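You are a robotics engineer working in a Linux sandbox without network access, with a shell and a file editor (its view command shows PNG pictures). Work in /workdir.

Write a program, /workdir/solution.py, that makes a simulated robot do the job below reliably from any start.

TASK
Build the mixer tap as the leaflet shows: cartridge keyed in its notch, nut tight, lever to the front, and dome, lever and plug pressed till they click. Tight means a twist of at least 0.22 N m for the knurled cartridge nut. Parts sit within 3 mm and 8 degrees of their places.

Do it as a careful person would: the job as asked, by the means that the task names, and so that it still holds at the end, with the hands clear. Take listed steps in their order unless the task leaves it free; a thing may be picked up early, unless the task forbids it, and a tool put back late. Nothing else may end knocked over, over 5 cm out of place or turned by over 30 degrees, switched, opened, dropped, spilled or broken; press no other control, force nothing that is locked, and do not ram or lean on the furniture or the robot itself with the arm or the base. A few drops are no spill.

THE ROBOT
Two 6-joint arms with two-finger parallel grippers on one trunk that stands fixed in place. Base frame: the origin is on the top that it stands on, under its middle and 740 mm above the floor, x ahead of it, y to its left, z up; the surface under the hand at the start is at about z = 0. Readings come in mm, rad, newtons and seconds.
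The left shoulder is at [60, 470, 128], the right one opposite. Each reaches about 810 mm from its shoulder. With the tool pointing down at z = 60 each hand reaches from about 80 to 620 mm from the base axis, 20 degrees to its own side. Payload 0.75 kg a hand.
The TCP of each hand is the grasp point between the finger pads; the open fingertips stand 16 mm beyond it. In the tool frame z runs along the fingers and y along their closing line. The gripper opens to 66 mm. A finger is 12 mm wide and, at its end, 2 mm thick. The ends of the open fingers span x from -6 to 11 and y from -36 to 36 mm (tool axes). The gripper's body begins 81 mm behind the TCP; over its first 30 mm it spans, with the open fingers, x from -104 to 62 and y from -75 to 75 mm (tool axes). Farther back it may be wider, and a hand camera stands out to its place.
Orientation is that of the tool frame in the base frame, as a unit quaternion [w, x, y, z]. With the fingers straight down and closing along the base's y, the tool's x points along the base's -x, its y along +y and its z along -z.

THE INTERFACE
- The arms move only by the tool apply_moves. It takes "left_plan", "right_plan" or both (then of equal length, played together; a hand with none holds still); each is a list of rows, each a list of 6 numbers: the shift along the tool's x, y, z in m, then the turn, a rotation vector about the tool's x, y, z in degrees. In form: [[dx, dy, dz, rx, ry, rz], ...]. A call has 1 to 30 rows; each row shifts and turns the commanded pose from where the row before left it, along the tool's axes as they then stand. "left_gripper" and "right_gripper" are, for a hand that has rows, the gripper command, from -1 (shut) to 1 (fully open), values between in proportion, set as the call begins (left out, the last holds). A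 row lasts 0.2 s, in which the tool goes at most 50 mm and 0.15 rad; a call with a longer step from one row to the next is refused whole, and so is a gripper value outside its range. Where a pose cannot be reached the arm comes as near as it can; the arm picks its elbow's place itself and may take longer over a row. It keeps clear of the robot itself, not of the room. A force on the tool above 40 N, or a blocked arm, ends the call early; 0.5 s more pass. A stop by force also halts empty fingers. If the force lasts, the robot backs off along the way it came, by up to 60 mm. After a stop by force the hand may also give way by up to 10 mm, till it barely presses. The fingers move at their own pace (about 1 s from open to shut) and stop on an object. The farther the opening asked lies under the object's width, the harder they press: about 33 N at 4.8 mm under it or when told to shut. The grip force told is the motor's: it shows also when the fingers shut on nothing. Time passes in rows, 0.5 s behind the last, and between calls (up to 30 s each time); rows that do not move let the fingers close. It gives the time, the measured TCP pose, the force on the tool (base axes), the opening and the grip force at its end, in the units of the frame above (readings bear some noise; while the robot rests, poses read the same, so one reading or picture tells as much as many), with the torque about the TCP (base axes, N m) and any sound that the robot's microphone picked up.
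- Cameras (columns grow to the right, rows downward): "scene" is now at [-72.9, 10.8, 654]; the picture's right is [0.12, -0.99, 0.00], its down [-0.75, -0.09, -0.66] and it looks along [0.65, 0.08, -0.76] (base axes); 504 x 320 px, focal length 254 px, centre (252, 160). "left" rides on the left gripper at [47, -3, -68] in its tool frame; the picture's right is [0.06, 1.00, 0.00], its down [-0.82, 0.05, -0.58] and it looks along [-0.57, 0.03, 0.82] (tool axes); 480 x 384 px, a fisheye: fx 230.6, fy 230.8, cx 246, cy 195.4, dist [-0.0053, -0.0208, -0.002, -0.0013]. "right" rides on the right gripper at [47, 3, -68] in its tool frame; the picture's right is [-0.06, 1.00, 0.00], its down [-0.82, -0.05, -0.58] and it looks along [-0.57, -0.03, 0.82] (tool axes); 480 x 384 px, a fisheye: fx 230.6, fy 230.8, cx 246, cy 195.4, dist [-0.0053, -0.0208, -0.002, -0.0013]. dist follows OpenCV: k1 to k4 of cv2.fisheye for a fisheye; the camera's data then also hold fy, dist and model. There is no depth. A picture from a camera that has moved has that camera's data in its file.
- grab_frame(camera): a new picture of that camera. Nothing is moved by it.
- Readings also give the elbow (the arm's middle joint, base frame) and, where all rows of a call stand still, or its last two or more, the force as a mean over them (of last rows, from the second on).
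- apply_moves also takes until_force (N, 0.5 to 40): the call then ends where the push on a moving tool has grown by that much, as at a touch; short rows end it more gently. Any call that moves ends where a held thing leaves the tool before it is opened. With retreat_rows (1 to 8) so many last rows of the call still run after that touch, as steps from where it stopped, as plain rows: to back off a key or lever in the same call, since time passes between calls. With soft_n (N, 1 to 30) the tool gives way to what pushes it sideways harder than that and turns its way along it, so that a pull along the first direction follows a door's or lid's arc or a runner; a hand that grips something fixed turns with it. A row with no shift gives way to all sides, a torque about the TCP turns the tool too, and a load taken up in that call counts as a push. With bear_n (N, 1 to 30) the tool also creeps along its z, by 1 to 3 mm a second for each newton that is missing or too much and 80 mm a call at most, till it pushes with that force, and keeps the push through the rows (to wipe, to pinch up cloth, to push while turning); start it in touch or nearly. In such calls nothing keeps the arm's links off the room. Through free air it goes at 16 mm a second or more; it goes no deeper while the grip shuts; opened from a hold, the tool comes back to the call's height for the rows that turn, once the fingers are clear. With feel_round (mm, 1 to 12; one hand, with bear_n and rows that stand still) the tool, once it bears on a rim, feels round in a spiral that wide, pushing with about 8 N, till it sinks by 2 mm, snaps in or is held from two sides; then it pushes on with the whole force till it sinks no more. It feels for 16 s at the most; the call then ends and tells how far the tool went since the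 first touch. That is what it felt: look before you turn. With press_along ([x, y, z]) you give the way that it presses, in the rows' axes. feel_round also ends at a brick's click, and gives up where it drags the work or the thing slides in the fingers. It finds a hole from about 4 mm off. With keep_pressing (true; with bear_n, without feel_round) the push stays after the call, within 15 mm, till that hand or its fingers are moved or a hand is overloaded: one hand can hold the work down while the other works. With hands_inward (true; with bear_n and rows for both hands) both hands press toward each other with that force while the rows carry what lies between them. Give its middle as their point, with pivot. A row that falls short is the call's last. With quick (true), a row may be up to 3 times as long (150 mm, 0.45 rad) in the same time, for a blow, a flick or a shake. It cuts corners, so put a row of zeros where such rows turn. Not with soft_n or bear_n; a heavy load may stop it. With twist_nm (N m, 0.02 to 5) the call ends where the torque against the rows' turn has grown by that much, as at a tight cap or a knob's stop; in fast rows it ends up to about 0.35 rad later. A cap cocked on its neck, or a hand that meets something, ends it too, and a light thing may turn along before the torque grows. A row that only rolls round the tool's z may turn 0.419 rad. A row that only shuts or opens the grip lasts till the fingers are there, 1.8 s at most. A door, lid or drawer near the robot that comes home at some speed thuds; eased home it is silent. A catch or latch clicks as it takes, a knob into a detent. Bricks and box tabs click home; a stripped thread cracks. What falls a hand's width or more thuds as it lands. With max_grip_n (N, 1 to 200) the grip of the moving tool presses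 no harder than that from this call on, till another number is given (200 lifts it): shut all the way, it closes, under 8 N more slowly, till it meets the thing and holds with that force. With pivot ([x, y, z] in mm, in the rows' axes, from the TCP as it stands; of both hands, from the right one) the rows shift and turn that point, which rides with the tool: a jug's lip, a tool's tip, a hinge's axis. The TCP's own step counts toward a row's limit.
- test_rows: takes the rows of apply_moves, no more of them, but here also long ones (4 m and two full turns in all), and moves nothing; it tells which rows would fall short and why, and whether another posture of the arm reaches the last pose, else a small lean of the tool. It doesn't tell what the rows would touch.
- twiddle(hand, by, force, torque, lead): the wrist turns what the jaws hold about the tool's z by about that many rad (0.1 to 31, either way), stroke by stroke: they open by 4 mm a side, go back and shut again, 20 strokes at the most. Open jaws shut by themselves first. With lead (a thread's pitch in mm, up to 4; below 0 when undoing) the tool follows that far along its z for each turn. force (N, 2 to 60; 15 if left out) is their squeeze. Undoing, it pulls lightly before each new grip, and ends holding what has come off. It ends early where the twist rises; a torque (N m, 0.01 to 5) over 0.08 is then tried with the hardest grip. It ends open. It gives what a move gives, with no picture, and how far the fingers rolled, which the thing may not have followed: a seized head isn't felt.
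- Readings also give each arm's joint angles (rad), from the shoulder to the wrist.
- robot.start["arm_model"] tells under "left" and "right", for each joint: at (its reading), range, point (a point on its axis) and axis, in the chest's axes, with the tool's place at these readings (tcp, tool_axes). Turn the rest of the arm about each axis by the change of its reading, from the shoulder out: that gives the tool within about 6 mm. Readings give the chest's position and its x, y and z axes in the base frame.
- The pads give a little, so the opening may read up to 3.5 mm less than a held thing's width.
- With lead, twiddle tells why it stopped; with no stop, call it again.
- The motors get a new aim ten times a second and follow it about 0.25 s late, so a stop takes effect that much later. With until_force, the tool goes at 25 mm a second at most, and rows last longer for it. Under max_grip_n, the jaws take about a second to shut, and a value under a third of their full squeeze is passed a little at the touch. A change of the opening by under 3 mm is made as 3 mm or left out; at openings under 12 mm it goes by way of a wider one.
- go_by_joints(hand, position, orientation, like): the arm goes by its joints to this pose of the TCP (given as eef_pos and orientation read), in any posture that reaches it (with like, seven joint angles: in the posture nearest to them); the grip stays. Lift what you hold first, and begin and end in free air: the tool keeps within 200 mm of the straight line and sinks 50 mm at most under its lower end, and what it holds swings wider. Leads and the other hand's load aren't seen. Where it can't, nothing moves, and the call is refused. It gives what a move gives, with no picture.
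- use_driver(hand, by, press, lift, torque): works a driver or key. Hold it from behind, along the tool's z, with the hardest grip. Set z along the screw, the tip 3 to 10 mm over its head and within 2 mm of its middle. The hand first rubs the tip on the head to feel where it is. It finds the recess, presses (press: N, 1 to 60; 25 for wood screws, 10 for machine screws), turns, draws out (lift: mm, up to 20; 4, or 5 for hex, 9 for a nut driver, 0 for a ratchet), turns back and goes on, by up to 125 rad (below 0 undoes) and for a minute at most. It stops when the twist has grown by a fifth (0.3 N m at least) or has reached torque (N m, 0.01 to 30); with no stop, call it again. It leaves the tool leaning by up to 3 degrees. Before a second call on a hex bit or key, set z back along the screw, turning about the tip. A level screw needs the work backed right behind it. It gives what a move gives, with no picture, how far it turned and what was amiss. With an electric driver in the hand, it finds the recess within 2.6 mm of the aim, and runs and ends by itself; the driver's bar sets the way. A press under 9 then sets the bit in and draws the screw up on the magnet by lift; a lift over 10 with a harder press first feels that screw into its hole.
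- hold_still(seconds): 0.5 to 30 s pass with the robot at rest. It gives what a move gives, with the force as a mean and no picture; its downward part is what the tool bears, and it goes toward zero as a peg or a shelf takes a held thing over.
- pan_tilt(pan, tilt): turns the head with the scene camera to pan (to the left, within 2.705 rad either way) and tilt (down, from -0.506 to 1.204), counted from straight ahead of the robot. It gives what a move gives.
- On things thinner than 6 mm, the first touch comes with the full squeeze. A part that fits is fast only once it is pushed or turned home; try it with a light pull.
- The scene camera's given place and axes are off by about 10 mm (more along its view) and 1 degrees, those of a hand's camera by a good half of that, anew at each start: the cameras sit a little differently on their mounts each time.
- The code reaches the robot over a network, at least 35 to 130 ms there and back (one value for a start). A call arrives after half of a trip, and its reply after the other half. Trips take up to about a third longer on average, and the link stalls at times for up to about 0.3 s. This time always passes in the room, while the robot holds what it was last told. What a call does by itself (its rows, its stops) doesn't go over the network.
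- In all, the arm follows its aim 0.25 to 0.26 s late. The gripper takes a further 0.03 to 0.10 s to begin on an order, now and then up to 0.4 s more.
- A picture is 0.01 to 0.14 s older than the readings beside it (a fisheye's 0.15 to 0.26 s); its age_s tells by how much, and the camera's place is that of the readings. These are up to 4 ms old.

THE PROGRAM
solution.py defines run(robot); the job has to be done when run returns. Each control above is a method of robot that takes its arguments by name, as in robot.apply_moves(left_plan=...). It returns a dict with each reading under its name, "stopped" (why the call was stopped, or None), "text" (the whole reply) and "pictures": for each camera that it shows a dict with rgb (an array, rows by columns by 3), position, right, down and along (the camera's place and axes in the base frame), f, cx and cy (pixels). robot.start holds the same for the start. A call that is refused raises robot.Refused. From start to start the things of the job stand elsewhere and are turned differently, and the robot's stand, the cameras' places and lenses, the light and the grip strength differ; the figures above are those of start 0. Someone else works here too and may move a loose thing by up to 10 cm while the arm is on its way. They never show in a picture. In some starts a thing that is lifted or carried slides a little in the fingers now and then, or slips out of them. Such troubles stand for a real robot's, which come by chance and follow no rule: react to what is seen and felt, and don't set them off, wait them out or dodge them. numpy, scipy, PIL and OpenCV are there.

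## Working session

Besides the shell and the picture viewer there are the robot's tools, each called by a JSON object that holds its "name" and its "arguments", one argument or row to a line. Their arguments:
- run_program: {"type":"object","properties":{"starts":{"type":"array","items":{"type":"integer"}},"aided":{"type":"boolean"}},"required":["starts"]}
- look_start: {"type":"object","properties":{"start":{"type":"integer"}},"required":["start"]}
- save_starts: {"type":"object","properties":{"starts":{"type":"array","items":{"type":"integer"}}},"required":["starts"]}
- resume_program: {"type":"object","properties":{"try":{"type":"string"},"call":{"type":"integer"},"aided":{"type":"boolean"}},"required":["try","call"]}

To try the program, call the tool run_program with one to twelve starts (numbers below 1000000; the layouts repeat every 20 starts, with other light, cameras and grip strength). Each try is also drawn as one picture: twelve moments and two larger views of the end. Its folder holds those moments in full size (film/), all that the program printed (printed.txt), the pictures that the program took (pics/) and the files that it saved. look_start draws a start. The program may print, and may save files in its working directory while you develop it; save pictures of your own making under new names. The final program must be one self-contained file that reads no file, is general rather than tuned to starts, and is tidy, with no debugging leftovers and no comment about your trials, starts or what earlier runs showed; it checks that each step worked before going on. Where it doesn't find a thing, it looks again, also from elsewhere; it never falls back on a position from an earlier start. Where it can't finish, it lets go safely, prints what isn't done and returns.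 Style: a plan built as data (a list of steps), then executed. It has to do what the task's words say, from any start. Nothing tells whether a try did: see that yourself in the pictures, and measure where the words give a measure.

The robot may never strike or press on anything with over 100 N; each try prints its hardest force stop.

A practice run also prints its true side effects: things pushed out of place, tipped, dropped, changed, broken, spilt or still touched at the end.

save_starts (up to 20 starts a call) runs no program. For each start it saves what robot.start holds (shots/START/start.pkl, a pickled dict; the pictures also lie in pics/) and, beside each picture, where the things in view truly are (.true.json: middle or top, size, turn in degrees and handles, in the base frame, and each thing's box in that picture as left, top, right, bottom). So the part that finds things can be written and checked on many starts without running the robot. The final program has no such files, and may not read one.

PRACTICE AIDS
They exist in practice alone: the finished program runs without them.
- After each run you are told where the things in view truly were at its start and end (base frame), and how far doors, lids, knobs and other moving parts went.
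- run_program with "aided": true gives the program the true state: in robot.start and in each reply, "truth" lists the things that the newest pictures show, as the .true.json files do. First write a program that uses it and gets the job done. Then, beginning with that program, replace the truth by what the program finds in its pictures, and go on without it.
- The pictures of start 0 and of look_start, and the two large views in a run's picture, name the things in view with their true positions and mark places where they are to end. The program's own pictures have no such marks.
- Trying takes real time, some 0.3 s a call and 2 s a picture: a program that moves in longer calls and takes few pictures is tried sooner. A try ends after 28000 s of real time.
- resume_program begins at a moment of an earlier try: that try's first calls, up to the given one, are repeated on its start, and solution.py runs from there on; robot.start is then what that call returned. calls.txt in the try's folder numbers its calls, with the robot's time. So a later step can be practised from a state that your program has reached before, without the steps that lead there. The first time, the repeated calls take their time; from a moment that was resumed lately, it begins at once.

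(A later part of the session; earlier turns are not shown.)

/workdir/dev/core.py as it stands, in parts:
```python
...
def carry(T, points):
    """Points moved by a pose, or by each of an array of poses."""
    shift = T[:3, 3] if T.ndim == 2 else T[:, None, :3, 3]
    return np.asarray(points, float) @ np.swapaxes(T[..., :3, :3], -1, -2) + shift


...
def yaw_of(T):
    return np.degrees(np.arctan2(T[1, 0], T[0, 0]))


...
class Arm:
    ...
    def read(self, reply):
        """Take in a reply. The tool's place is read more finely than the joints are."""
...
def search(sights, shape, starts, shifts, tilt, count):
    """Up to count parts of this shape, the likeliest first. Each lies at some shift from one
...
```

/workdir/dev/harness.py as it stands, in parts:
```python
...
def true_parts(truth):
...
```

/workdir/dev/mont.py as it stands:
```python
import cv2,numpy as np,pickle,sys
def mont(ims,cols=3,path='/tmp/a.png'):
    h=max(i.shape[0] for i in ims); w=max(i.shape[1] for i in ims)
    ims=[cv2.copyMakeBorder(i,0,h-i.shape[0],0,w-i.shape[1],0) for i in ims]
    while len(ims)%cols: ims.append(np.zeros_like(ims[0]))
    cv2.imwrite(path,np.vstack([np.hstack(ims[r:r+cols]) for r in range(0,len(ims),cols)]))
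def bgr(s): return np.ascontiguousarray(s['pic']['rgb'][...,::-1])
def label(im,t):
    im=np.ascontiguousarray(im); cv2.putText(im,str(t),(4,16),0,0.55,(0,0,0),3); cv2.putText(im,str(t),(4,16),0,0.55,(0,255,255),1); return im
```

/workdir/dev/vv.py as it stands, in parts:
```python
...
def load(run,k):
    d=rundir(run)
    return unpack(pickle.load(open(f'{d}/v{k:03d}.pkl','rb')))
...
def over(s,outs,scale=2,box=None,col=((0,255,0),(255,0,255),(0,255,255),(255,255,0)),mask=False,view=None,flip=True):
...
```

```bash
cd /workdir; head -120 runs/039_start36/log.txt | cut -c1-230
```

```text
[1 0s] look 1 start (111, 0.77) [10.2  -9.73 -1.84  2.64 -2.22  2.58]
[3 2s] look 2 start (83, 0.8) [ 4.11 -5.06  7.29  1.31  0.36  0.99]
[6 9s] route left [-10. 190. 220.] room 113 top 259
[9 12s] look 3 survey (159, 0.82) [ 2.23  0.98 -0.83 -0.03  0.11 -0.  ]
[9 12s] route left [110. 190. 200.] room 106 top 216
[12 15s] look 4 survey (70, 0.61) [-0.37 -0.55 -0.13 -0.08 -0.   -0.03]
[12 15s] route left [ 80. 230. 200.] room 87 top 201
[15 19s] look 5 survey (118, 0.73) [-0.29 -0.8   0.31  0.42  0.11  0.01]
[15 19s] route left [ 70.  90. 200.] room 60 top 200
[17 21s] look 6 survey (128, 0.74) [ 1.05  0.85 -0.49  0.04  0.22 -0.11]
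[17 21s] route left [-20.  70. 210.] room 69 top 210
[19 23s] look 7 survey (196, 0.84) [ 1.27  0.46 -0.52 -0.18  0.27  0.03]
[19 23s] route left [-40. 330. 260.] room 114 top 260
[21 27s] route right [ -10. -190.  220.] room 132 top 260
[24 31s] look 8 survey (160, 0.86) [12.03 -4.13 -3.16 -0.29  1.84  0.03]
[24 31s] route right [ 110. -190.  200.] room 117 top 215
[27 34s] look 9 survey (73, 0.71) [-1.13 -1.37  0.3   0.11 -0.14  0.06]
[27 34s] route right [  80. -230.  200.] room 116 top 201
[30 38s] look 10 survey (122, 0.73) [-1.54  0.46 -0.81 -0.23 -0.37 -0.09]
[30 38s] route right [ 70. -90. 200.] room 60 top 200
[32 40s] look 11 survey (112, 0.64) [ 0.35  0.19 -2.14 -0.11  0.42 -0.02]
[32 40s] route right [-20. -70. 210.] room 69 top 210
[34 42s] look 12 survey (188, 0.83) [ 0.41 -0.24 -0.09  0.14 -0.02  0.02]
[34 42s] found white ring [ 54.2  189.75  21.23] yaw 0 tilt 1.1 0.75
[34 42s] found white ring [-30.31 229.78  21.05] yaw 0 tilt 0.6 0.74
[34 42s] found nut [ -29.81 -219.94   13.9 ] yaw 0 tilt 0.8 0.7
[34 42s] found black ring [-30.16 135.19  20.16] yaw 0 tilt 1.5 0.68
[34 42s] found spout [144.72 103.84  21.72] yaw 90 tilt 2.3 0.63
[34 42s] found lever [ 155.64 -119.11   16.76] yaw 111 tilt 0.9 0.62
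[34 42s] found cartridge [ -29.64 -125.6    13.76] yaw -143 tilt 1.4 0.62
[34 42s] found dome [  54.29 -134.72   14.62] yaw 3 tilt 0.4 0.6
[34 42s] found plug [  48.12 -239.16   16.34] yaw 1 tilt 2.6 0.55
[34 42s] CHECKPOINT step0 call 34
[34 42s] plan black ring left cost 5 room [8.9   inf 6.45] side -65 end -1 hand yaw -66 lean 20
[35 64s] route right [ -40. -330.  260.] room 119 top 260
[37 68s] route left [-31.78 134.65  88.61] room 113 top 261
[40 74s] look 13 spot black ring (71, 0.76) [ 1.4  -0.21  0.36  0.01 -0.    0.11]
[40 74s]    spot [-29.49 134.85  19.04] [ 0.67 -0.34 -1.12  0.05  0.23  0.35] 56 0.51 0.5 | ERR [ 0.4 -0.3 -1. ] tilt 0
[40 74s]    key 0 | ERR [ 0.4 -0.3 -1. ] tilt 0
[42 75s] look 14 spot black ring (62, 0.77) [0.11 0.22 0.17 0.06 0.04 0.01]
[42 75s]    spot [-29.05 134.42  19.42] [ 0.44 -0.43  0.38 -0.39  0.   -0.36] 57 0.52 0.51 | ERR [ 0.9 -0.7 -0.6] tilt 0
[45 78s] look 15 spot black ring (53, 0.66) [-0.1   0.09  0.01  0.06  0.04  0.01]
[45 78s]    spot [-29.17 134.85  20.25] [-0.12  0.43  0.84 -0.49  0.14 -0.26] 49 0.48 0.46 | ERR [ 0.8 -0.2  0.3] tilt 0
[45 78s]    at [-0.7   0.54  0.12 -0.63  0.09  0.02]
[46 79s]    shut 55.4 32.7 [-1.02  0.77  0.7  -0.3   0.34  0.1 ]
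[47 79s] look 16 hold black ring (54, 0.73) [0.11 0.15 0.01 0.02 0.02 0.01]
[47 79s]    hold 55.4 [-2.73  0.71  3.21  0.21 -2.29 -0.14] 47 0.51 0.5 tilt 2.4 | ERR [ 2.  -2.8 -1.9] tilt 0
[49 80s] look 17 hold black ring (47, 0.72) [ 0.03 -0.05 -0.05  0.    0.01 -0.01]
[49 80s]    hold 55.4 [ 0.52 -0.26 -0.88 -0.16  0.32  0.09] 52 0.56 0.54 tilt 0.5 | ERR [ 1.  -2.4 -1. ] tilt 2
[51 82s] look 18 hold black ring (55, 0.77) [-0.02 -0.04  0.04  0.02  0.01 -0.01]
[51 82s]    hold 55.4 [ 0.39  0.18 -0.56  0.33  0.16 -0.19] 60 0.65 0.63 tilt 0.6 | ERR [ 1.6 -1.6 -1. ] tilt 2
[51 82s] route left [ -0.54   0.82 163.77] room 21 top 164
[53 85s] look 19 hold black ring (106, 0.77) [-0.41 -0.13 -0.17 -0.01  0.08  0.05]
[53 85s]    hold 55.4 [ 1.24  0.02 -2.03  0.33  1.47 -0.19] 58 0.64 0.62 tilt 1.6 | ERR [0.3 0.8 0.5] tilt 1
[53 85s]    axis body [ 0.1   0.07 24.94] 68 0.68
[56 88s] look 20 hold black ring (100, 0.76) [-0.02 -0.14 -0.07  0.02 -0.    0.05]
[56 88s]    hold 55.4 [-0.26  0.08  0.37  0.14 -0.1  -0.09] 61 0.67 0.65 tilt 0.3 | ERR [-0.1  0.1  0.3] tilt 0
[56 88s]    axis body [ 0.01  0.44 24.51] 56 0.69
[57 89s]     over [  0.07  -0.55 127.71] tilt 0.5 yaw -1.3 F [ 3.57 -8.21  1.5 ] w 55.4
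[58 90s]     down 119 [  0.07   0.56 120.21] tilt 0.3 yaw -1.5 F [ 0.59 -3.2   2.6 ] w 55.4
[59 90s]     down 112 [  0.29  -0.72 112.36] tilt 0.1 yaw -1.1 F [ 0.6 -0.8  2.2] w 55.4
[60 90s] look 21 hold black ring (100, 0.78) [-0.02 -0.17  0.04  0.04 -0.01  0.02]
[60 90s]    hold 55.4 [-2.1   0.07  4.5  -0.17 -3.36  0.1 ] 37 0.55 0.53 tilt 3.5 | ERR [ 1.7 -3.1 -2.2] tilt 0
[61 92s]     down 98 [  1.2   -2.08 102.28] tilt 1.0 yaw -1.3 F [0.01 3.1  0.3 ] w 55.3
[62 93s]     down 98 [ 0.74 -1.34 99.86] tilt 0.3 yaw -1.4 F [-0.6  1.2 -0.2] w 54.7
[63 94s]     down 70 [ 0.78 -1.32 72.23] tilt 0.2 yaw -1.6 F [ 2.78 -6.41  4.9 ] w 54.7
[64 95s]     down 70 [ 0.75 -1.2  71.37] tilt 0.3 yaw -1.2 F [  4.26 -10.42   4.1 ] w 54.7
[65 96s]     down 48 [ 0.51 -1.45 51.03] tilt 0.4 yaw -1.4 F [ 2.87 -7.61  4.5 ] w 54.5
[66 97s]     down 48 [ 0.68 -1.17 50.14] tilt 0.5 yaw -1.7 F [  4.06 -11.22   5.1 ] w 54.5
[69 100s] look 22 hold black ring (64, 0.76) [ 0.07 -0.21 -0.18 -0.03  0.01 -0.02]
[69 100s]    hold 54.5 [-4.04 -0.44 -3.25  0.35 10.95 -0.27] 15 0.57 0.51 tilt 10.6 | ERR [ 3.  -5.6  1.2] tilt 0
[69 100s]    axis body [-0.14  0.62 24.83] 62 0.52
[74 106s]     over [ 1.26 -4.26 58.24] tilt 1.1 yaw -1.5 F [  6.05 -11.72   5.6 ] w 54.5
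[75 106s]     down 48 [ 1.32 -4.37 55.42] tilt 1.0 yaw -1.5 F [  7.55 -12.23   8.1 ] w 54.5
[76 108s]     down 48 [ 1.   -4.2  54.52] tilt 1.1 yaw -1.6 F [  6.34 -15.72   8.  ] w 54.5
[79 110s] look 23 hold black ring False [ 0.01  0.05  0.03 -0.01 -0.01 -0.01]
[79 110s]    hold 54.5 [-4.56  0.2   8.12 -1.17 10.68  1.35] 11 0.41 0.37 tilt 11.1 | ERR [  6.  -13.2  -3.5] tilt 2
[79 110s]    axis body [-0.28  1.86 25.43] 19 0.27
[84 116s]     over [-0.15  0.04 57.78] tilt 1.1 yaw -1.5 F [ 2.66 -9.31 -1.9 ] w 54.5
[85 117s]     down 48 [-0.08  0.41 50.54] tilt 0.1 yaw -1.3 F [-4.78  3.92  1.2 ] w 54.5
[86 118s]     down 48 [ 0.18 -0.26 46.71] tilt 0.2 yaw -1.7 F [-4.78  5.32  2.7 ] w 54.5
[89 120s] look 24 check black ring False [ 0.03  0.09  0.06 -0.02 -0.02 -0.02]
[89 120s]    inspect black ring [ -0.21   0.59 100.74] tilt 0.6 yaw -1.7 23 0.36 [0.3  0.22 0.27 0.3  0.29 0.28 0.34 0.34 0.29 0.25] | ERR [  5.7 -12.4  76.7] tilt 0
[89 120s] route left [-40. 330. 260.] room 109 top 260
[91 126s] route right [-46.73   3.32 200.61] room 120 top 262
[94 132s] look 25 survey (86, 0.43) [ 3.4  -0.23  1.09  0.   -0.06  0.24]
[94 132s] route right [-22.37 -40.35 200.61] room 59 top 202
[96 135s] look 26 survey (56, 0.43) [ 1.41  0.29  0.07 -0.02 -0.17 -0.11]
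[96 135s] route right [ 27.5  -36.73 200.61] room 60 top 203
[99 139s] look 27 survey (67, 0.52) [ 0.49  0.16 -0.58 -0.09  0.06  0.11]
[99 139s]    inspect black ring [-2.32  1.09 52.99] tilt 2.5 yaw -1.7 42 0.23 [0.19 0.2  0.21 0.22 0.17 0.17 0.16 0.16 0.13 0.12] | ERR [  3.4 -11.9  29. ] tilt 0
[99 139s] TROUBLE black ring the black ring is not on the tap
[101 142s] route right [ -40. -330.  260.] room 117 top 260
[103 148s] route left [-40. 330. 260.] room 114 top 260
[105 150s] route left [-10. 190. 220.] room 114 top 261
[108 153s] look 28 survey (97, 0.54) [ 1.28 -0.41 -0.23  0.04 -0.57  0.33]
[108 153s] route left [110. 190. 200.] room 104 top 222
[111 156s] look 29 survey (41, 0.51) [-0.12  0.29  0.32 -0.09  0.14 -0.09]
[111 156s] route left [ 80. 230. 200.] room 81 top 200
[113 160s] look 30 survey (77, 0.6) [ 0.32 -0.26 -0.24  0.11 -0.19  0.08]
[113 160s] route left [ 70.  90. 200.] room 59 top 200
[115 162s] look 31 survey (80, 0.59) [ 0.21 -0.02 -0.21 -0.02 -0.24  0.06]
[115 162s] route left [-20.  70. 210.] room 68 top 210
[117 164s] look 32 survey (102, 0.46) [ 0.76 -0.1  -0.09  0.05 -0.04 -0.06]
[117 164s] route left [-40. 330. 260.] room 114 top 260
[119 168s] route right [ -10. -190.  220.] room 133 top 262
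[122 171s] look 33 survey (78, 0.42) [ 0.96  0.34  0.17 -0.08 -0.5  -0.37]
[122 171s] route right [ 110. -190.  200.] room 115 top 222
[125 174s] look 34 survey False [-0.3  -0.11  0.2   0.    0.28  0.14]
[125 174s] route right [  80. -230.  200.] room 102 top 201
[128 178s] look 35 survey False [-0.09 -0.01  0.01  0.    0.15  0.08]
[128 178s] route right [ 70. -90. 200.] room 59 top 200
[130 180s] look 36 survey (86, 0.6) [ 0.72  0.24 -0.19 -0.07 -0.32  0.04]
[130 180s] route right [-20. -70. 210.] room 68 top 210
[132 183s] look 37 survey (107, 0.52) [ 0.58 -0.18 -0.01 -0.01  0.11  0.12]
[132 183s] found nut [ -31.22 -207.37   14.08] yaw 0 tilt 2.5 0.79
[132 183s] found white ring [-30.52 242.63  21.55] yaw 0 tilt 0.2 0.77
[132 183s] found white ring [ 54.05 202.12  21.74] yaw 0 tilt 0.5 0.7
[132 183s] found cartridge [ -29.85 -113.05   12.99] yaw -128 tilt 1.6 0.66
[132 183s] found lever [ 157.1  -107.78   13.49] yaw 111 tilt 1.0 0.65
```

```bash
cd /workdir; ls runs | wc -l; ls runs | tail -30; cat > /tmp/st.py <<'E'
import re,glob,numpy as np,collections
rows=collections.defaultdict(list)
for f in sorted(glob.glob('runs/03[0-9]*/log.txt')):
    L=open(f).read().splitlines()
    prev=None
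    for i,l in enumerate(L):
        m=re.search(r'   hold (\S+) \[(.*?)\] (\d+) (\S+) (\S+) tilt (\S+) \| ERR \[(.*?)\] tilt (\d+)',l)
        if m:
            name=re.search(r'hold ([a-z ]+?) [(F]',L[i-1]).group(1)
            step=np.array(m.group(2).split(),float);err=np.array(m.group(7).split(),float)
            kind='down' if ' down ' in L[i-2] else 'other'
            if kind=='down':
                print(f[5:16],name.ljust(10),step.round(1),m.group(3),m.group(5),'tilt',m.group(6),'ERR',err,m.group(8),'prev',prev) if np.abs(step[:3]).max()>2 or np.abs(err[:2]).max()>1.6 else None
                rows[name].append(np.r_[err,prev,int(m.group(3))])
            prev=err
for k,v in rows.items():
    v=np.array(v);print(k,len(v),np.sqrt((v[:,:6]**2).mean(0)).round(2),v[:,6].min(),v[:,6].mean().round())
E
python /tmp/st.py
```

```text
76
032_start0
032_start11
032_start6
033_start0
033_start1
033_start2
033_start3
034_start5
034_start8
035_start9
036_start0
036_start1
036_start12
036_start16
036_start4
036_start6
037_start0
037_start1
037_start12
037_start4
038_start10
038_start13
038_start14
038_start15
039_start18
039_start23
039_start27
039_start33
039_start36
039_start37
031_start11 cartridge  [ 2.1 -0.  -0.1  0.1  2.6  0.2] 59 0.52 tilt 2.4 ERR [-0.2  0.5 -0. ] 0 prev [-0.2  0.9  0.7]
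031_start4/ cartridge  [ 0.8  0.  -2.1  0.1  0.2  0.2] 66 0.56 tilt 0.2 ERR [-0.8  0.1  0.9] 0 prev [ 0.2  0.3 -0.4]
032_start0/ black ring [ 8.2 -0.7 16.3 -2.4  8.5  1.1] 19 0.29 tilt 9.6 ERR [-2.2  3.9  4.9] 2 prev [ 0.3 -0.3  0. ]
032_start0/ lever      [-1.2 -0.1  1.4 -0.3 -0.5  0.2] 47 0.58 tilt 0.4 ERR [-4.7 -1.3 -0.2] 1 prev [-6.3 -1.7  1.1]
032_start0/ lever      [-2.4  0.   6.6  1.6 13.3  5.6] 39 0.48 tilt 13.4 ERR [ 2.8  6.6 -3.2] 9 prev [-4.7 -1.3 -0.2]
032_start0/ lever      [-0.2 -0.7  0.2  1.8 -0.2 -0.4] 42 0.49 tilt 1.7 ERR [ 3.2  7.6 -3.1] 5 prev [ 2.8  6.6 -3.2]
032_start11 lever      [-1.1 -0.2  0.7  2.  -4.7  3.6] 41 0.46 tilt 4.9 ERR [-0.6  3.9 -2.2] 4 prev [-0.7  1.  -0.6]
032_start11 lever      [-0.6 -0.1  0.2 -0.5 -0.4  0.2] 39 0.44 tilt 0.8 ERR [-0.4  4.2 -1.5] 3 prev [-0.6  3.9 -2.2]
032_start6/ black ring [-0.7  0.4  0.9  0.8  0.7 -0.3] 39 0.5 tilt 0.8 ERR [ 1.9 -1.1 -0.3] 1 prev [ 1.2 -0.5  0.9]
032_start6/ cartridge  [ 2.2 -0.1 -1.  -0.1  2.6 -0.2] 55 0.48 tilt 2.7 ERR [ 0.2  0.1 -0.4] 1 prev [ 0.1  0.7 -0.1]
034_start5/ white ring [ 0.  -0.1  2.   0.   1.9 -0. ] 35 0.6 tilt 2.1 ERR [ 0.4 -0.5 -1.1] 0 prev [-0.3  0.4  0.7]
037_start0/ cartridge  [ 2.2 -0.1 -0.5  0.3  2.6  0.7] 64 0.56 tilt 2.8 ERR [-0.3 -0.   0.4] 0 prev [-0.4 -0.6  0.9]
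037_start12 cartridge  [ 2.2 -1.  -1.3  0.6  1.5 -1.5] 55 0.48 tilt 2.0 ERR [-0.9  0.8 -0.4] 0 prev [ 0.8  0.5 -0.6]
038_start13 white ring [-0.5  0.1 -2.6 -0.2 -4.1 -0. ] 37 0.46 tilt 4.0 ERR [ 0.1 -0.2  3.1] 4 prev [ 0.7 -0.3  0.4]
038_start14 lever      [-0.2 -0.   0.1  0.1 -0.3 -0. ] 54 0.57 tilt 0.3 ERR [ 0.4  1.9 -1. ] 1 prev [ 0.3  1.3 -0.5]
039_start18 white ring [ 2.3  0.1 -1.5 -0.3 15.4  0.2] 28 0.71 tilt 15.0 ERR [ 1.  -0.8 -1.7] 11 prev [0.5 0.8 2.7]
039_start18 spout      [ 0.1  0.5  0.1 -0.4  0.  -0.4] 65 0.59 tilt 0.4 ERR [1.8 0.2 1.4] 1 prev [1.7 0.2 2.2]
039_start18 cartridge  [ 1.5 -0.  -2.  -0.5 -1.7 -0.8] 57 0.49 tilt 2.0 ERR [ 1.4 -1.   0.9] 7 prev [4.6 0.  0.4]
039_start27 white ring [ 1.  -0.3 -2.2  0.7  2.9 -0.3] 31 0.49 tilt 3.0 ERR [-0.4 -0.   1.7] 1 prev [ 1.  -0.4  0.6]
039_start33 cartridge  [-0.3 -0.   0.2  0.1 -0.7 -0. ] 72 0.55 tilt 1.2 ERR [-1.8  0.1 -0.7] 2 prev [-2.3 -0.6 -0.3]
039_start33 cartridge  [ 0.1  0.1 -0.1 -0.1  0.1  0.1] 78 0.59 tilt 0.4 ERR [-2.1 -0.  -0.2] 0 prev [-1.8  0.1 -0.7]
039_start33 cartridge  [-0.1  0.  -0.2 -0.1 -0.3 -0.1] 75 0.58 tilt 0.4 ERR [-2.  -0.7  0. ] 1 prev [-2.1 -0.  -0.2]
039_start33 cartridge  [ 1.4 -0.1 -0.5  0.   1.  -0.4] 61 0.53 tilt 1.5 ERR [-3.2 -0.9 -0. ] 1 prev [-2.  -0.7  0. ]
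039_start33 cartridge  [ 0.7  0.  -0.2 -0.3  0.9 -0.5] 67 0.51 tilt 1.1 ERR [-2.9 -0.8 -0.1] 2 prev [-3.2 -0.9 -0. ]
039_start33 cartridge  [-2.4  0.1  1.5  0.2 -2.5  0.9] 76 0.58 tilt 2.2 ERR [-1.8 -0.  -0.3] 3 prev [-2.9 -0.8 -0.1]
039_start33 cartridge  [ 0.8 -0.2  1.7  0.2 -0.4 -0.3] 72 0.55 tilt 0.5 ERR [-2.6 -0.  -0.5] 1 prev [-1.8 -0.  -0.3]
039_start33 cartridge  [-0.7  0.2  0.9 -0.2 -1.3  0.5] 79 0.6 tilt 1.4 ERR [-2.3 -0.  -1. ] 2 prev [-2.6 -0.  -0.5]
039_start33 cartridge  [ 1.2 -0.1 -0.7  0.1  1.1 -0.3] 67 0.57 tilt 1.5 ERR [-2.9 -0.4 -0.7] 0 prev [-2.3 -0.  -1. ]
039_start33 cartridge  [ 2.4 -0.  -1.3  0.2  2.9  0.7] 61 0.54 tilt 2.9 ERR [-1.3  0.6 -0.1] 0 prev [-0.1  0.6 -0.4]
039_start36 black ring [-2.1  0.1  4.5 -0.2 -3.4  0.1] 37 0.53 tilt 3.5 ERR [ 1.7 -3.1 -2.2] 0 prev [-0.1  0.1  0.3]
039_start36 black ring [-4.  -0.4 -3.2  0.4 11.  -0.3] 15 0.51 tilt 10.6 ERR [ 3.  -5.6  1.2] 0 prev [ 1.7 -3.1 -2.2]
039_start36 black ring [-4.6  0.2  8.1 -1.2 10.7  1.4] 11 0.37 tilt 11.1 ERR [  6.  -13.2  -3.5] 2 prev [ 3.  -5.6  1.2]
black ring 29 [1.55 2.89 1.42 1.01 1.28 0.84] 11.0 40.0
white ring 46 [0.48 0.64 1.37 0.63 0.73 0.95] 26.0 34.0
spout 19 [0.71 0.5  1.3  0.84 0.71 1.22] 43.0 65.0
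nut 25 [0.36 0.54 0.9  0.52 0.46 0.75] 22.0 40.0
cartridge 40 [1.32 0.64 0.66 1.44 0.67 0.69] 51.0 61.0
dome 20 [0.48 0.48 0.83 0.64 0.49 0.64] 61.0 68.0
plug 14 [0.57 0.77 0.67 0.68 0.79 0.87] 21.0 27.0
lever 17 [1.62 2.9  1.43 2.13 2.04 1.19] 39.0 47.0
```

```bash
cd /workdir; grep -n -B75 "TROUBLE cartridge" runs/039_start33/log.txt | cut -c1-200 | grep -v "look \|axis" | head -90
```

```text
208-[195 252s]    spot [ -30.47 -124.87   11.18] [-0.33  0.23 -0.47  0.01  0.01  1.39] 79 0.54 0.53 | ERR [ 1.9  0.  -1.3] tilt 0 dyaw 109
210-[198 255s]    spot [ -30.05 -125.27   12.15] [ 0.42 -0.4   0.96 -0.14  0.18  2.75] 81 0.55 0.54 | ERR [ 2.5 -0.2 -0.3] tilt 0 dyaw 112
211-[198 255s]    at [ 1.01  0.42  1.22 -0.23  0.19  2.54]
212-[199 256s]    shut 32.8 33.0 [ 1.03  0.39  1.82 -0.24  0.11  2.62]
214-[200 256s]    hold 32.8 [-0.46  0.55 -0.08 -0.11 -0.27 -0.35] 57 0.45 0.44 tilt 0.2 | ERR [ 3.3  0.2 -0.2] tilt 0 dyaw 112
216-[202 257s]    hold 32.8 [-0.55  0.25  0.11 -0.66 -0.84 -0.62] 68 0.55 0.53 tilt 1.2 | ERR [ 3.3 -0.5 -0.5] tilt 0 dyaw 113
218-[204 259s]    hold 32.8 [ 0.17 -0.28 -0.02  0.34  0.34 -0.04] 72 0.57 0.56 tilt 0.1 | ERR [ 3.  0. -0.] tilt 1 dyaw 114
219-[204 259s] route right [  0.18  -0.21 185.86] room 25 top 206
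221-[208 268s]    hold 32.8 [ 0.29  0.01  0.22  0.13  0.66 -0.  ] 73 0.58 0.57 tilt 0.9 | ERR [-2.1 -1.2  0.1] tilt 1 dyaw 113
224-[211 270s]    hold 32.8 [0.02 0.02 0.37 0.05 0.12 0.09] 73 0.58 0.57 tilt 0.3 | ERR [-2.3 -0.6 -0.3] tilt 1 dyaw 113
226-[213 273s]     over [  0.12  -0.28 125.74] tilt 0.0 yaw -179.9 F [-1.29 -2.01 -3.7 ] w 32.8
227-[214 274s]     down 119 [ -0.22   0.43 120.43] tilt 0.3 yaw -179.9 F [1.47 8.01 5.8 ] w 32.8
228-[215 275s]     down 112 [  0.15   0.85 119.88] tilt 1.0 yaw -179.7 F [ 0.28  4.4  10.2 ] w 32.8
230-[218 277s]    hold 32.8 [-0.29 -0.01  0.24  0.06 -0.7  -0.04] 72 0.56 0.55 tilt 1.2 | ERR [-1.8  0.1 -0.7] tilt 2 dyaw 113
232-[222 281s]     over [  0.69   0.65 122.14] tilt 0.1 yaw -180.0 F [ 0.11 -2.1  -1.3 ] w 32.8
233-[223 282s]     down 119 [  0.69   0.32 120.7 ] tilt 0.1 yaw 179.9 F [1.99 2.51 4.5 ] w 32.8
234-[224 283s]     down 112 [  0.92   0.49 120.27] tilt 0.7 yaw 180.0 F [ 1.08  4.9  11.9 ] w 32.8
236-[227 285s]    hold 32.8 [ 0.1   0.12 -0.09 -0.13  0.07  0.13] 78 0.61 0.59 tilt 0.4 | ERR [-2.1 -0.  -0.2] tilt 0 dyaw 113
238-[229 288s]     over [  1.08   0.16 121.91] tilt 0.4 yaw -179.9 F [ 3.16 10.51  1.4 ] w 32.8
239-[230 289s]     down 119 [  0.93  -0.52 122.54] tilt 0.1 yaw 179.7 F [-2.96 -9.61 -3.2 ] w 32.8
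241-[233 291s]    hold 32.8 [-0.08  0.03 -0.19 -0.08 -0.28 -0.09] 75 0.59 0.58 tilt 0.4 | ERR [-2.  -0.7  0. ] tilt 1 dyaw 113
243-[234 292s]     over [  0.27   1.08 125.92] tilt 0.0 yaw -179.8 F [-1.   0.7  2. ] w 32.8
244-[235 293s]     down 119 [  0.38   0.56 120.83] tilt 0.3 yaw -180.0 F [0.7 1.  7.4] w 32.8
245-[236 294s]     down 112 [  1.16   0.8  115.92] tilt 0.5 yaw -179.7 F [-1.61  1.99 14.4 ] w 32.8
246-[237 295s]     down 112 [  1.13   0.91 115.8 ] tilt 0.2 yaw -179.8 F [ -3.25 -11.81   2.9 ] w 32.8
248-[240 297s]    hold 32.8 [ 1.36 -0.13 -0.54  0.02  1.05 -0.41] 61 0.55 0.53 tilt 1.5 | ERR [-3.2 -0.9 -0. ] tilt 1 dyaw 113
250-[242 300s]     over [ -0.95  -1.2  118.28] tilt 0.3 yaw 179.9 F [ 2.29  3.21 -9.  ] w 32.8
251-[243 301s]     down 112 [ -0.98  -1.16 118.38] tilt 0.7 yaw -179.9 F [2.27 6.71 3.5 ] w 32.8
253-[246 303s]    hold 32.8 [ 0.7   0.03 -0.23 -0.3   0.91 -0.52] 67 0.52 0.51 tilt 1.1 | ERR [-2.9 -0.8 -0.1] tilt 2 dyaw 115
255-[250 308s]     over [ -0.97  -0.81 121.53] tilt 0.1 yaw -179.7 F [-2.87 -8.41 -2.  ] w 32.8
256-[251 309s]     down 119 [ -1.11  -0.68 121.35] tilt 0.1 yaw -179.9 F [-2.99 -2.61  6.8 ] w 32.8
258-[254 311s]    hold 32.8 [-2.43  0.14  1.46  0.25 -2.53  0.86] 76 0.6 0.58 tilt 2.2 | ERR [-1.8 -0.  -0.3] tilt 3 dyaw 113
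260-[255 312s]     over [  1.37   2.5  124.46] tilt 0.2 yaw 179.8 F [-3.66 -9.41 -2.4 ] w 32.8
261-[256 313s]     down 119 [  1.24   1.63 122.02] tilt 0.3 yaw 179.9 F [-0.81  2.2  11.7 ] w 32.8
262-[257 314s]     down 119 [  1.32   1.54 121.76] tilt 0.2 yaw -179.5 F [-3.47 -6.81  8.2 ] w 32.8
264-[260 316s]    hold 32.8 [ 0.83 -0.21  1.7   0.22 -0.35 -0.34] 72 0.56 0.55 tilt 0.5 | ERR [-2.6 -0.  -0.5] tilt 1 dyaw 114
266-[262 319s]     over [ -1.68   0.82 123.74] tilt 0.4 yaw 180.0 F [-0.78 -3.8  -0.5 ] w 32.8
267-[263 320s]     down 119 [ -0.36   1.13 122.46] tilt 0.2 yaw 179.9 F [0.19 1.6  7.  ] w 32.8
268-[264 321s]     down 119 [ -0.01   0.53 120.87] tilt 0.3 yaw 180.0 F [ 1.59  2.51 11.4 ] w 32.8
269-[265 322s]     down 112 [  0.21   0.4  120.41] tilt 0.8 yaw 179.9 F [ 1.09  2.2  13.2 ] w 32.8
271-[268 324s]    hold 32.8 [-0.72  0.25  0.86 -0.23 -1.27  0.46] 79 0.62 0.6 tilt 1.4 | ERR [-2.3 -0.  -1. ] tilt 2 dyaw 115
273-[270 326s]     over [ -0.97  -1.69 123.93] tilt 0.1 yaw 180.0 F [-3.17 -8.61 -3.  ] w 32.8
274-[271 327s]     down 119 [ -0.57  -0.2  121.88] tilt 0.3 yaw 179.9 F [0.79 2.4  4.7 ] w 32.8
275-[272 328s]     down 119 [ -0.37   0.1  119.98] tilt 0.4 yaw -180.0 F [1.18 4.1  9.4 ] w 32.8
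276-[273 329s]     down 112 [ -0.43   0.04 116.25] tilt 0.5 yaw -180.0 F [ 2.46 10.01 10.7 ] w 32.8
277-[274 330s]     down 112 [ -0.4    0.01 115.54] tilt 0.6 yaw -179.9 F [ 1.97  6.51 11.6 ] w 32.8
279-[277 332s]    hold 32.8 [ 1.15 -0.14 -0.71  0.12  1.12 -0.28] 67 0.58 0.57 tilt 1.5 | ERR [-2.9 -0.4 -0.7] tilt 0 dyaw 115
281-[282 338s]     over [ -0.4   -0.7  116.69] tilt 0.2 yaw 179.9 F [-0.24  8.7  -6.3 ] w 32.8
282-[283 339s]     down 112 [ -0.42  -0.71 116.54] tilt 0.8 yaw -180.0 F [-0.94 10.    4.7 ] w 32.8
283:[283 339s] TROUBLE cartridge the cartridge does not go on
```

```bash
cd /workdir; grep -n "found cartridge" runs/039_start33/log.txt | cut -c1-200; sed -n 198,209p runs/039_start33/log.txt | cut -c1-200; sed -n 283,340p runs/039_start33/log.txt | cut -c1-200 | grep -v route; cat dev/ev4.py; cat dev/vv.py; grep -h "   key" runs/039*/log.txt | grep dyaw
```

```text
30:[32 42s] found cartridge [ -29.56 -125.26   14.36] yaw -92 tilt 1.0 0.62
[186 238s] route right [ -30.18 -124.45  110.89] room 120 top 262
[189 245s] look 60 spot cartridge (97, 0.85) [ 0.03 -0.82 -0.09  0.1  -0.15 -0.03]
[189 245s]    spot [ -29.88 -125.17   12.5 ] [-0.33  0.08 -1.86  0.43  0.16  5.49] 85 0.58 0.57 | ERR [ 0.9 -1.   0. ] tilt 0 dyaw 59
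[189 245s]    key 53 | ERR [ 2.4 -0.2  0. ] tilt 0 dyaw 107
[189 245s] plan cartridge right cost 21 room [19.69  4.09 23.52] side -145 end 180 hand yaw 176 lean 25
[190 246s] route right [ -29.81 -124.64  108.61] room 29 top 130
[193 251s] look 61 spot cartridge (57, 0.76) [-0.22 -0.01 -0.15  0.01  0.05 -0.06]
[193 251s]    spot [ -30.14 -125.1    11.65] [-0.26  0.07 -0.84  0.23  0.1   1.25] 81 0.55 0.54 | ERR [ 2.2 -0.2 -0.8] tilt 0 dyaw 108
[193 251s]    key 1 | ERR [ 2.2 -0.2 -0.8] tilt 0 dyaw 108
[195 252s] look 62 spot cartridge (52, 0.73) [-0.19 -0.03  0.14 -0.06  0.   -0.01]
[195 252s]    spot [ -30.47 -124.87   11.18] [-0.33  0.23 -0.47  0.01  0.01  1.39] 79 0.54 0.53 | ERR [ 1.9  0.  -1.3] tilt 0 dyaw 109
[198 255s] look 63 spot cartridge (30, 0.65) [ 0.12  0.05 -0.27 -0.    0.04 -0.01]
[283 339s] TROUBLE cartridge the cartridge does not go on
[296 355s] look 78 survey (126, 0.86) [ 0.12  0.25 -0.11 -0.06 -0.09 -0.07]
[299 358s] look 79 survey (78, 0.78) [ 0.01 -0.01  0.05 -0.02  0.02 -0.03]
[301 361s] look 80 survey (143, 0.87) [-0.04 -0.17  0.05  0.12  0.01  0.06]
[304 364s] look 81 survey (112, 0.83) [-0.08  0.34  0.15 -0.03  0.02  0.  ]
[306 367s] look 82 survey (162, 0.9) [ 0.06  0.08 -0.26 -0.13  0.03 -0.07]
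[312 376s] look 83 survey (147, 0.86) [-0.09 -0.24  0.42 -0.01  0.08 -0.01]
[315 379s] look 84 survey (76, 0.72) [ 0.02 -0.14  0.08  0.02 -0.    0.  ]
[317 382s] look 85 survey (140, 0.84) [-0.04  0.12 -0.18  0.06 -0.05  0.01]
[319 384s] look 86 survey (113, 0.79) [-0.14 -0.09  0.01 -0.03  0.07  0.02]
[321 386s] look 87 survey (164, 0.85) [ 0.07  0.04  0.18 -0.07 -0.05  0.07]
[321 386s] found nut [ -29.92 -219.9    12.16] yaw 0 tilt 0.9 0.7
[321 386s] found lever [144.81 -64.26  22.04] yaw -89 tilt 8.6 0.62
[321 386s] found dome [  55.24 -134.89   12.16] yaw 0 tilt 0.4 0.62
[321 386s] found plug [  55.29 -225.05   12.28] yaw 0 tilt 1.7 0.54
[321 386s]    inspect cartridge [ -0.33  -1.13 118.33] tilt 3.9 yaw 179.2 223 0.57 [0.28 0.31 0.57 0.34] | ERR [-2.6 -1.4  0.7] tilt 5 dyaw 113
[326 408s] look 88 survey (118, 0.79) [ 0.04 -0.04  0.02  0.03 -0.04  0.02]
[329 413s] look 89 survey (113, 0.75) [-0.04  0.01  0.05 -0.01 -0.02  0.04]
[331 416s] look 90 survey (158, 0.77) [-0.02  0.36  0.13  0.02  0.05 -0.1 ]
[331 416s]    study cartridge 3 [ -0.91  -3.42 152.3 ] tilt 5 [  0.6    4.83   0.55 175.35   0.55 175.4    0.55 175.44   0.4  165.92] | ERR [-0.1  0.4  0.5] tilt 5 dyaw -0
[331 416s] CHECKPOINT found1_5 call 331
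[331 416s] plan cartridge left cost 9 room [ 16.3   13.23 116.35] side 175 end 180 hand yaw -119 lean 15
[335 430s] look 91 spot cartridge (97, 0.78) [ 0.02 -0.1  -0.16 -0.02 -0.02  0.07]
[335 430s]    spot [  0.26   0.31 117.15] [ 0.76  0.85 -0.78  2.18 -1.5  -0.37] 88 0.62 0.6 | ERR [-0.2 -0.1 -0.4] tilt 5 dyaw -1
[335 430s]    key -3 | ERR [-0.1 -0.1 -0.4] tilt 5 dyaw -4
[337 432s] look 92 spot cartridge (94, 0.84) [-0.02  0.04  0.   -0.02  0.01 -0.  ]
[337 432s]    spot [  0.6    1.2  116.71] [ 0.34  0.9  -0.44  1.42 -0.78  0.03] 84 0.63 0.61 | ERR [-0.4 -0.  -0.9] tilt 5 dyaw -1
[341 436s] look 93 spot cartridge (72, 0.76) [ 0.15  0.03 -0.04  0.01 -0.02 -0.01]
[341 436s]    spot [  0.73   1.1  117.6 ] [ 0.13 -0.11  0.89 -0.07  0.15 -0.14] 74 0.54 0.53 | ERR [-0.2 -0.1 -0. ] tilt 5 dyaw -1
[341 436s]    at [-0.33  0.14  1.27 -0.47  0.09 -0.09]
[342 437s]    shut 32.8 33.0 [ 0.07  0.34  1.27 -0.47  0.09 -0.04]
[343 437s] look 94 hold cartridge (73, 0.86) [ 0.01  0.06 -0.05 -0.    0.02 -0.  ]
[343 437s]    hold 32.8 [-0.01  0.13 -0.38  0.29 -0.24 -0.11] 61 0.53 0.52 tilt 8.6 | ERR [ 0.2 -0.1  0.4] tilt 5 dyaw -1
[345 439s] look 95 hold cartridge (66, 0.91) [ 0.02  0.02 -0.04  0.   -0.01  0.  ]
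[345 439s]    hold 32.8 [-0.07  0.13 -0.15 -0.16 -0.14 -0.21] 62 0.55 0.53 tilt 1.0 | ERR [-0.   0.8  0.8] tilt 3 dyaw -0
[347 440s] look 96 hold cartridge (68, 0.89) [-0.    0.01 -0.05  0.01  0.02 -0.01]
[347 440s]    hold 32.8 [-2.37 -0.09  0.26 -0.11 -2.93 -0.42] 68 0.55 0.54 tilt 2.9 | ERR [-0.1 -0.1  0.9] tilt 4 dyaw -0
[349 445s] look 97 hold cartridge (102, 0.91) [-0.05  0.16  0.12 -0.05  0.01 -0.05]
[349 445s]    hold 32.8 [-0.3  -0.09  0.74  0.16 -0.54 -0.21] 63 0.51 0.5 tilt 0.3 | ERR [-0.5  0.4  0.3] tilt 0 dyaw 0
"""key finding on standing cartridges"""
import sys; sys.path.insert(0,'/workdir/dev')
from vv import *
from harness import true_parts
import re
sh=SHAPES['cartridge']
def truth_of(S):
    for s in S[::-1]:
        if s['truth'] and any(t['name']=='tap body' for t in s['truth']):
            for n,P in true_parts(s['truth']):
                if n=='cartridge': return P
runs=['031_start%d'%k for k in (1,4,6,11,12,17)]+['032_start0','032_start6','032_start11','033_start1','033_start2','033_start3','034_start5','034_start8','036_start16','037_start0','037_start1','037_start12']
for r in runs:
    log=open(rundir(r)+'/log.txt').read()
    S=[load(r,int(k)) for k in re.findall(r'look (\d+) ',log.split('CHECKPOINT step0')[0].split(' found ')[0])]
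    if 'view' not in S[0]: continue
    P=truth_of(S);out=[]
    if P is not None:
        G=upright(*P[:3,3],yaw_of(P)+100)
        ss=best_sights([Sight(s['view'],s['view'].clear,[]) for s in S if s['view'].registered],carry(P,sh.middle),5)
        out.append(('survey',round(yaw_of(P)),round(wrap(yaw_of(find_key(ss,sh,G))-yaw_of(P)))))
    for k in re.findall(r'look (\d+) spot cartridge',log):
        s=load(r,int(k));P=truth_of([s])
        G=[p for n,p in s['parts'] if n=='cartridge'][0]
        if P is None or tilt_of(G)>10: continue
        G=G@upright(0,0,0,100);v=s['view'];e=eye_for(v,P)
        out.append((round(np.degrees(np.arctan2(e[1],e[0]))),round(wrap(yaw_of(find_key([Sight(v,v.clear,[])],sh,G))-yaw_of(P)))))
    print(r,out)
T=upright(143.6,232.7,12.5,-40)
for ks in ((219,220,221),(235,),(236,)):
    ss=[Sight(s['view'],s['view'].clear,[]) for s in (load('037_start12',k) for k in ks)]
    print(ks,yaw_of(find_key(ss,SHAPES['cartridge'],T)))
from core import *
from mont import *
import glob,os
np.set_printoptions(precision=2,suppress=True,linewidth=200)
def rundir(run): return f'/workdir/runs/{run}' if os.path.isdir(f'/workdir/runs/{run}') else glob.glob(f'/workdir/runs/{run}*')[0]
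def unpack(s):
    if 'small' in s:
        v=s['view']=View(s['pic']);m=s['small'];v.camera,v.white,v.registered=m['camera'],m['white'],m['registered']
        v.clear=np.unpackbits(m['clear']).reshape(v.clear.shape).astype(np.float32)
    return s
def load(run,k):
    d=rundir(run)
    return unpack(pickle.load(open(f'{d}/v{k:03d}.pkl','rb')))
def loadall(run):
    d=rundir(run)
    return {int(f[-7:-4]):unpack(pickle.load(open(f,'rb'))) for f in sorted(glob.glob(d+'/v*.pkl'))}
def img(s): return np.ascontiguousarray(s['pic']['rgb'][...,::-1])
def samp(s,P):
    u=s['view'].seen(P).astype(np.float32); return cv2.remap(img(s),u[...,0],u[...,1],cv2.INTER_CUBIC)
def plane(s,o,e,f,s0,s1,z0,z1,sc=6):
    a,z=np.meshgrid(np.arange(s0,s1,1/sc),np.arange(z1,z0,-1/sc))
    im=samp(s,np.array(o)+a[...,None]*np.array(e)+z[...,None]*np.array(f))
    for zz in range(int(np.ceil(z0/5))*5,int(z1),5):
        y=int((z1-zz)*sc);cv2.line(im,(0,y),(8 if zz%10 else 16,y),(0,255,0));cv2.line(im,(im.shape[1]-8,y),(im.shape[1],y),(0,255,0))
        if zz%10==0:cv2.putText(im,str(zz),(0,y-2),0,.4,(0,0,255))
    for ss in range(int(np.ceil(s0/5))*5,int(s1),5):
        x=int((ss-s0)*sc);cv2.line(im,(x,0),(x,6 if ss%10 else 12),(0,255,0))
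        if ss%10==0:cv2.putText(im,str(ss),(x-8,24),0,.35,(0,0,255))
    return im
def side(s,xy,z0,z1,r,sc=6):
    p=s['view'].camera[:3,3];d=unit(np.array([xy[0]-p[0],xy[1]-p[1],0]))
    return plane(s,[*xy,0],[d[1],-d[0],0],UP,-r,r,z0,z1,sc)
def top(s,xy,z,r,sc=6,ry=None): return plane(s,[*xy,z],[0,-1,0],[1,0,0],-(ry or r),ry or r,-r,r,sc)
def over(s,outs,scale=2,box=None,col=((0,255,0),(255,0,255),(0,255,255),(255,255,0)),mask=False,view=None,flip=True):
    v=view or s['view'];im=img(s)
    if mask is not False:
        m=v.clear if mask is True else mask
        im=im.copy();im[...,0]=np.where(m>0,im[...,0],im[...,0]//2+100)
    im=cv2.resize(im,None,fx=scale,fy=scale,interpolation=cv2.INTER_CUBIC)
    for o,c in zip(outs,col*9):
        for u in (v.seen(o[:,:3])+.5)*scale-.5:
            if np.abs(u).max()<5000: cv2.circle(im,tuple((u*16).astype(int)),14,c,-1,cv2.LINE_AA,4)
    if box is not None:
        if len(box)==2: u=v.seen(np.array(box[0],float)).astype(int);box=[u[0]-box[1],u[1]-box[1],u[0]+box[1],u[1]+box[1]]
        im=im[max(0,box[1])*scale:max(1,box[3])*scale,max(0,box[0])*scale:max(1,box[2])*scale]
    return np.ascontiguousarray(im[::-1,::-1]) if flip else im
def outl(s,name,T): return placed(T,SHAPES[name].outline(carry(inverse(T),s['view'].camera[:3,3])))
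[174 253s]    key 0 | ERR [-0.  -0.8 -0.4] tilt 3 dyaw 0
[239 317s]    key -1 | ERR [0.3 0.  1. ] tilt 0 dyaw -3
[292 409s]    key -4 | ERR [ 0.5 -0.2  0.6] tilt 0 dyaw -3
[499 703s]    key 2 | ERR [-0.5  0.3 -1.2] tilt 10 dyaw -1
[102 141s]    key 1 | ERR [-1.2 -1.   1.7] tilt 3 dyaw 1
[171 216s]    key -3 | ERR [ 0.6 -0.4  0. ] tilt 0 dyaw -3
[368 495s]    key 2 | ERR [-0.2  0.3  0.4] tilt 10 dyaw -1
[134 192s]    key 1 | ERR [ 0.3 -0.3  0.1] tilt 3 dyaw 0
[204 266s]    key -3 | ERR [ 0.3 -0.4 -0.3] tilt 0 dyaw -3
[374 507s]    key 2 | ERR [-0.4 -0.1  0.4] tilt 10 dyaw -0
[107 154s]    key 0 | ERR [-0.4 -0.6  1. ] tilt 3 dyaw 0
[189 245s]    key 53 | ERR [ 2.4 -0.2  0. ] tilt 0 dyaw 107
[193 251s]    key 1 | ERR [ 2.2 -0.2 -0.8] tilt 0 dyaw 108
[335 430s]    key -3 | ERR [-0.1 -0.1 -0.4] tilt 5 dyaw -4
[536 725s]    key 2 | ERR [0.5 0.3 0.2] tilt 10 dyaw -0
[128 179s]    key 1 | ERR [-0.9 -1.8  0.2] tilt 1 dyaw 0
[196 257s]    key 4 | ERR [-0.4 -0.7  0. ] tilt 0 dyaw 6
[387 543s]    key 1 | ERR [-0.6  0.1  0.5] tilt 10 dyaw -1
```

```bash
cd /workdir/dev; cat mont.py; cat > /tmp/k.py <<'E'
import sys; sys.path.insert(0,'/workdir/dev')
from vv import *
from harness import true_parts
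ims=[]
for k in (8,12,60,61,62,64):
    s=load('039_start33',k)
    P=[P for n,P in true_parts(s['truth']) if n=='cartridge']
    if not P: continue
    P=P[0];print(k,P[:3,3],yaw_of(P))
    im=over(s,[],4,box=(carry(P,[0,0,30]),55))
    ims.append(cv2.resize(im,(440,440)))
cv2.imwrite('/tmp/a.png',np.vstack([np.hstack(ims[:3]),np.hstack((ims[3:]+ims)[:3])]))
E
python /tmp/k.py
```

```text
import cv2,numpy as np,pickle,sys
def mont(ims,cols=3,path='/tmp/a.png'):
    h=max(i.shape[0] for i in ims); w=max(i.shape[1] for i in ims)
    ims=[cv2.copyMakeBorder(i,0,h-i.shape[0],0,w-i.shape[1],0) for i in ims]
    while len(ims)%cols: ims.append(np.zeros_like(ims[0]))
    cv2.imwrite(path,np.vstack([np.hstack(ims[r:r+cols]) for r in range(0,len(ims),cols)]))
def bgr(s): return np.ascontiguousarray(s['pic']['rgb'][...,::-1])
def label(im,t):
    im=np.ascontiguousarray(im); cv2.putText(im,str(t),(4,16),0,0.55,(0,0,0),3); cv2.putText(im,str(t),(4,16),0,0.55,(0,255,255),1); return im
8 [ -29.36 -124.85   12.5 ] -145.0
12 [ -29.36 -124.85   12.5 ] -145.0
60 [ -29.36 -124.85   12.5 ] -145.0
61 [ -29.36 -124.85   12.5 ] -145.0
62 [ -29.36 -124.85   12.5 ] -145.0
64 [ -30.36 -125.85   12.5 ] -145.0
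```

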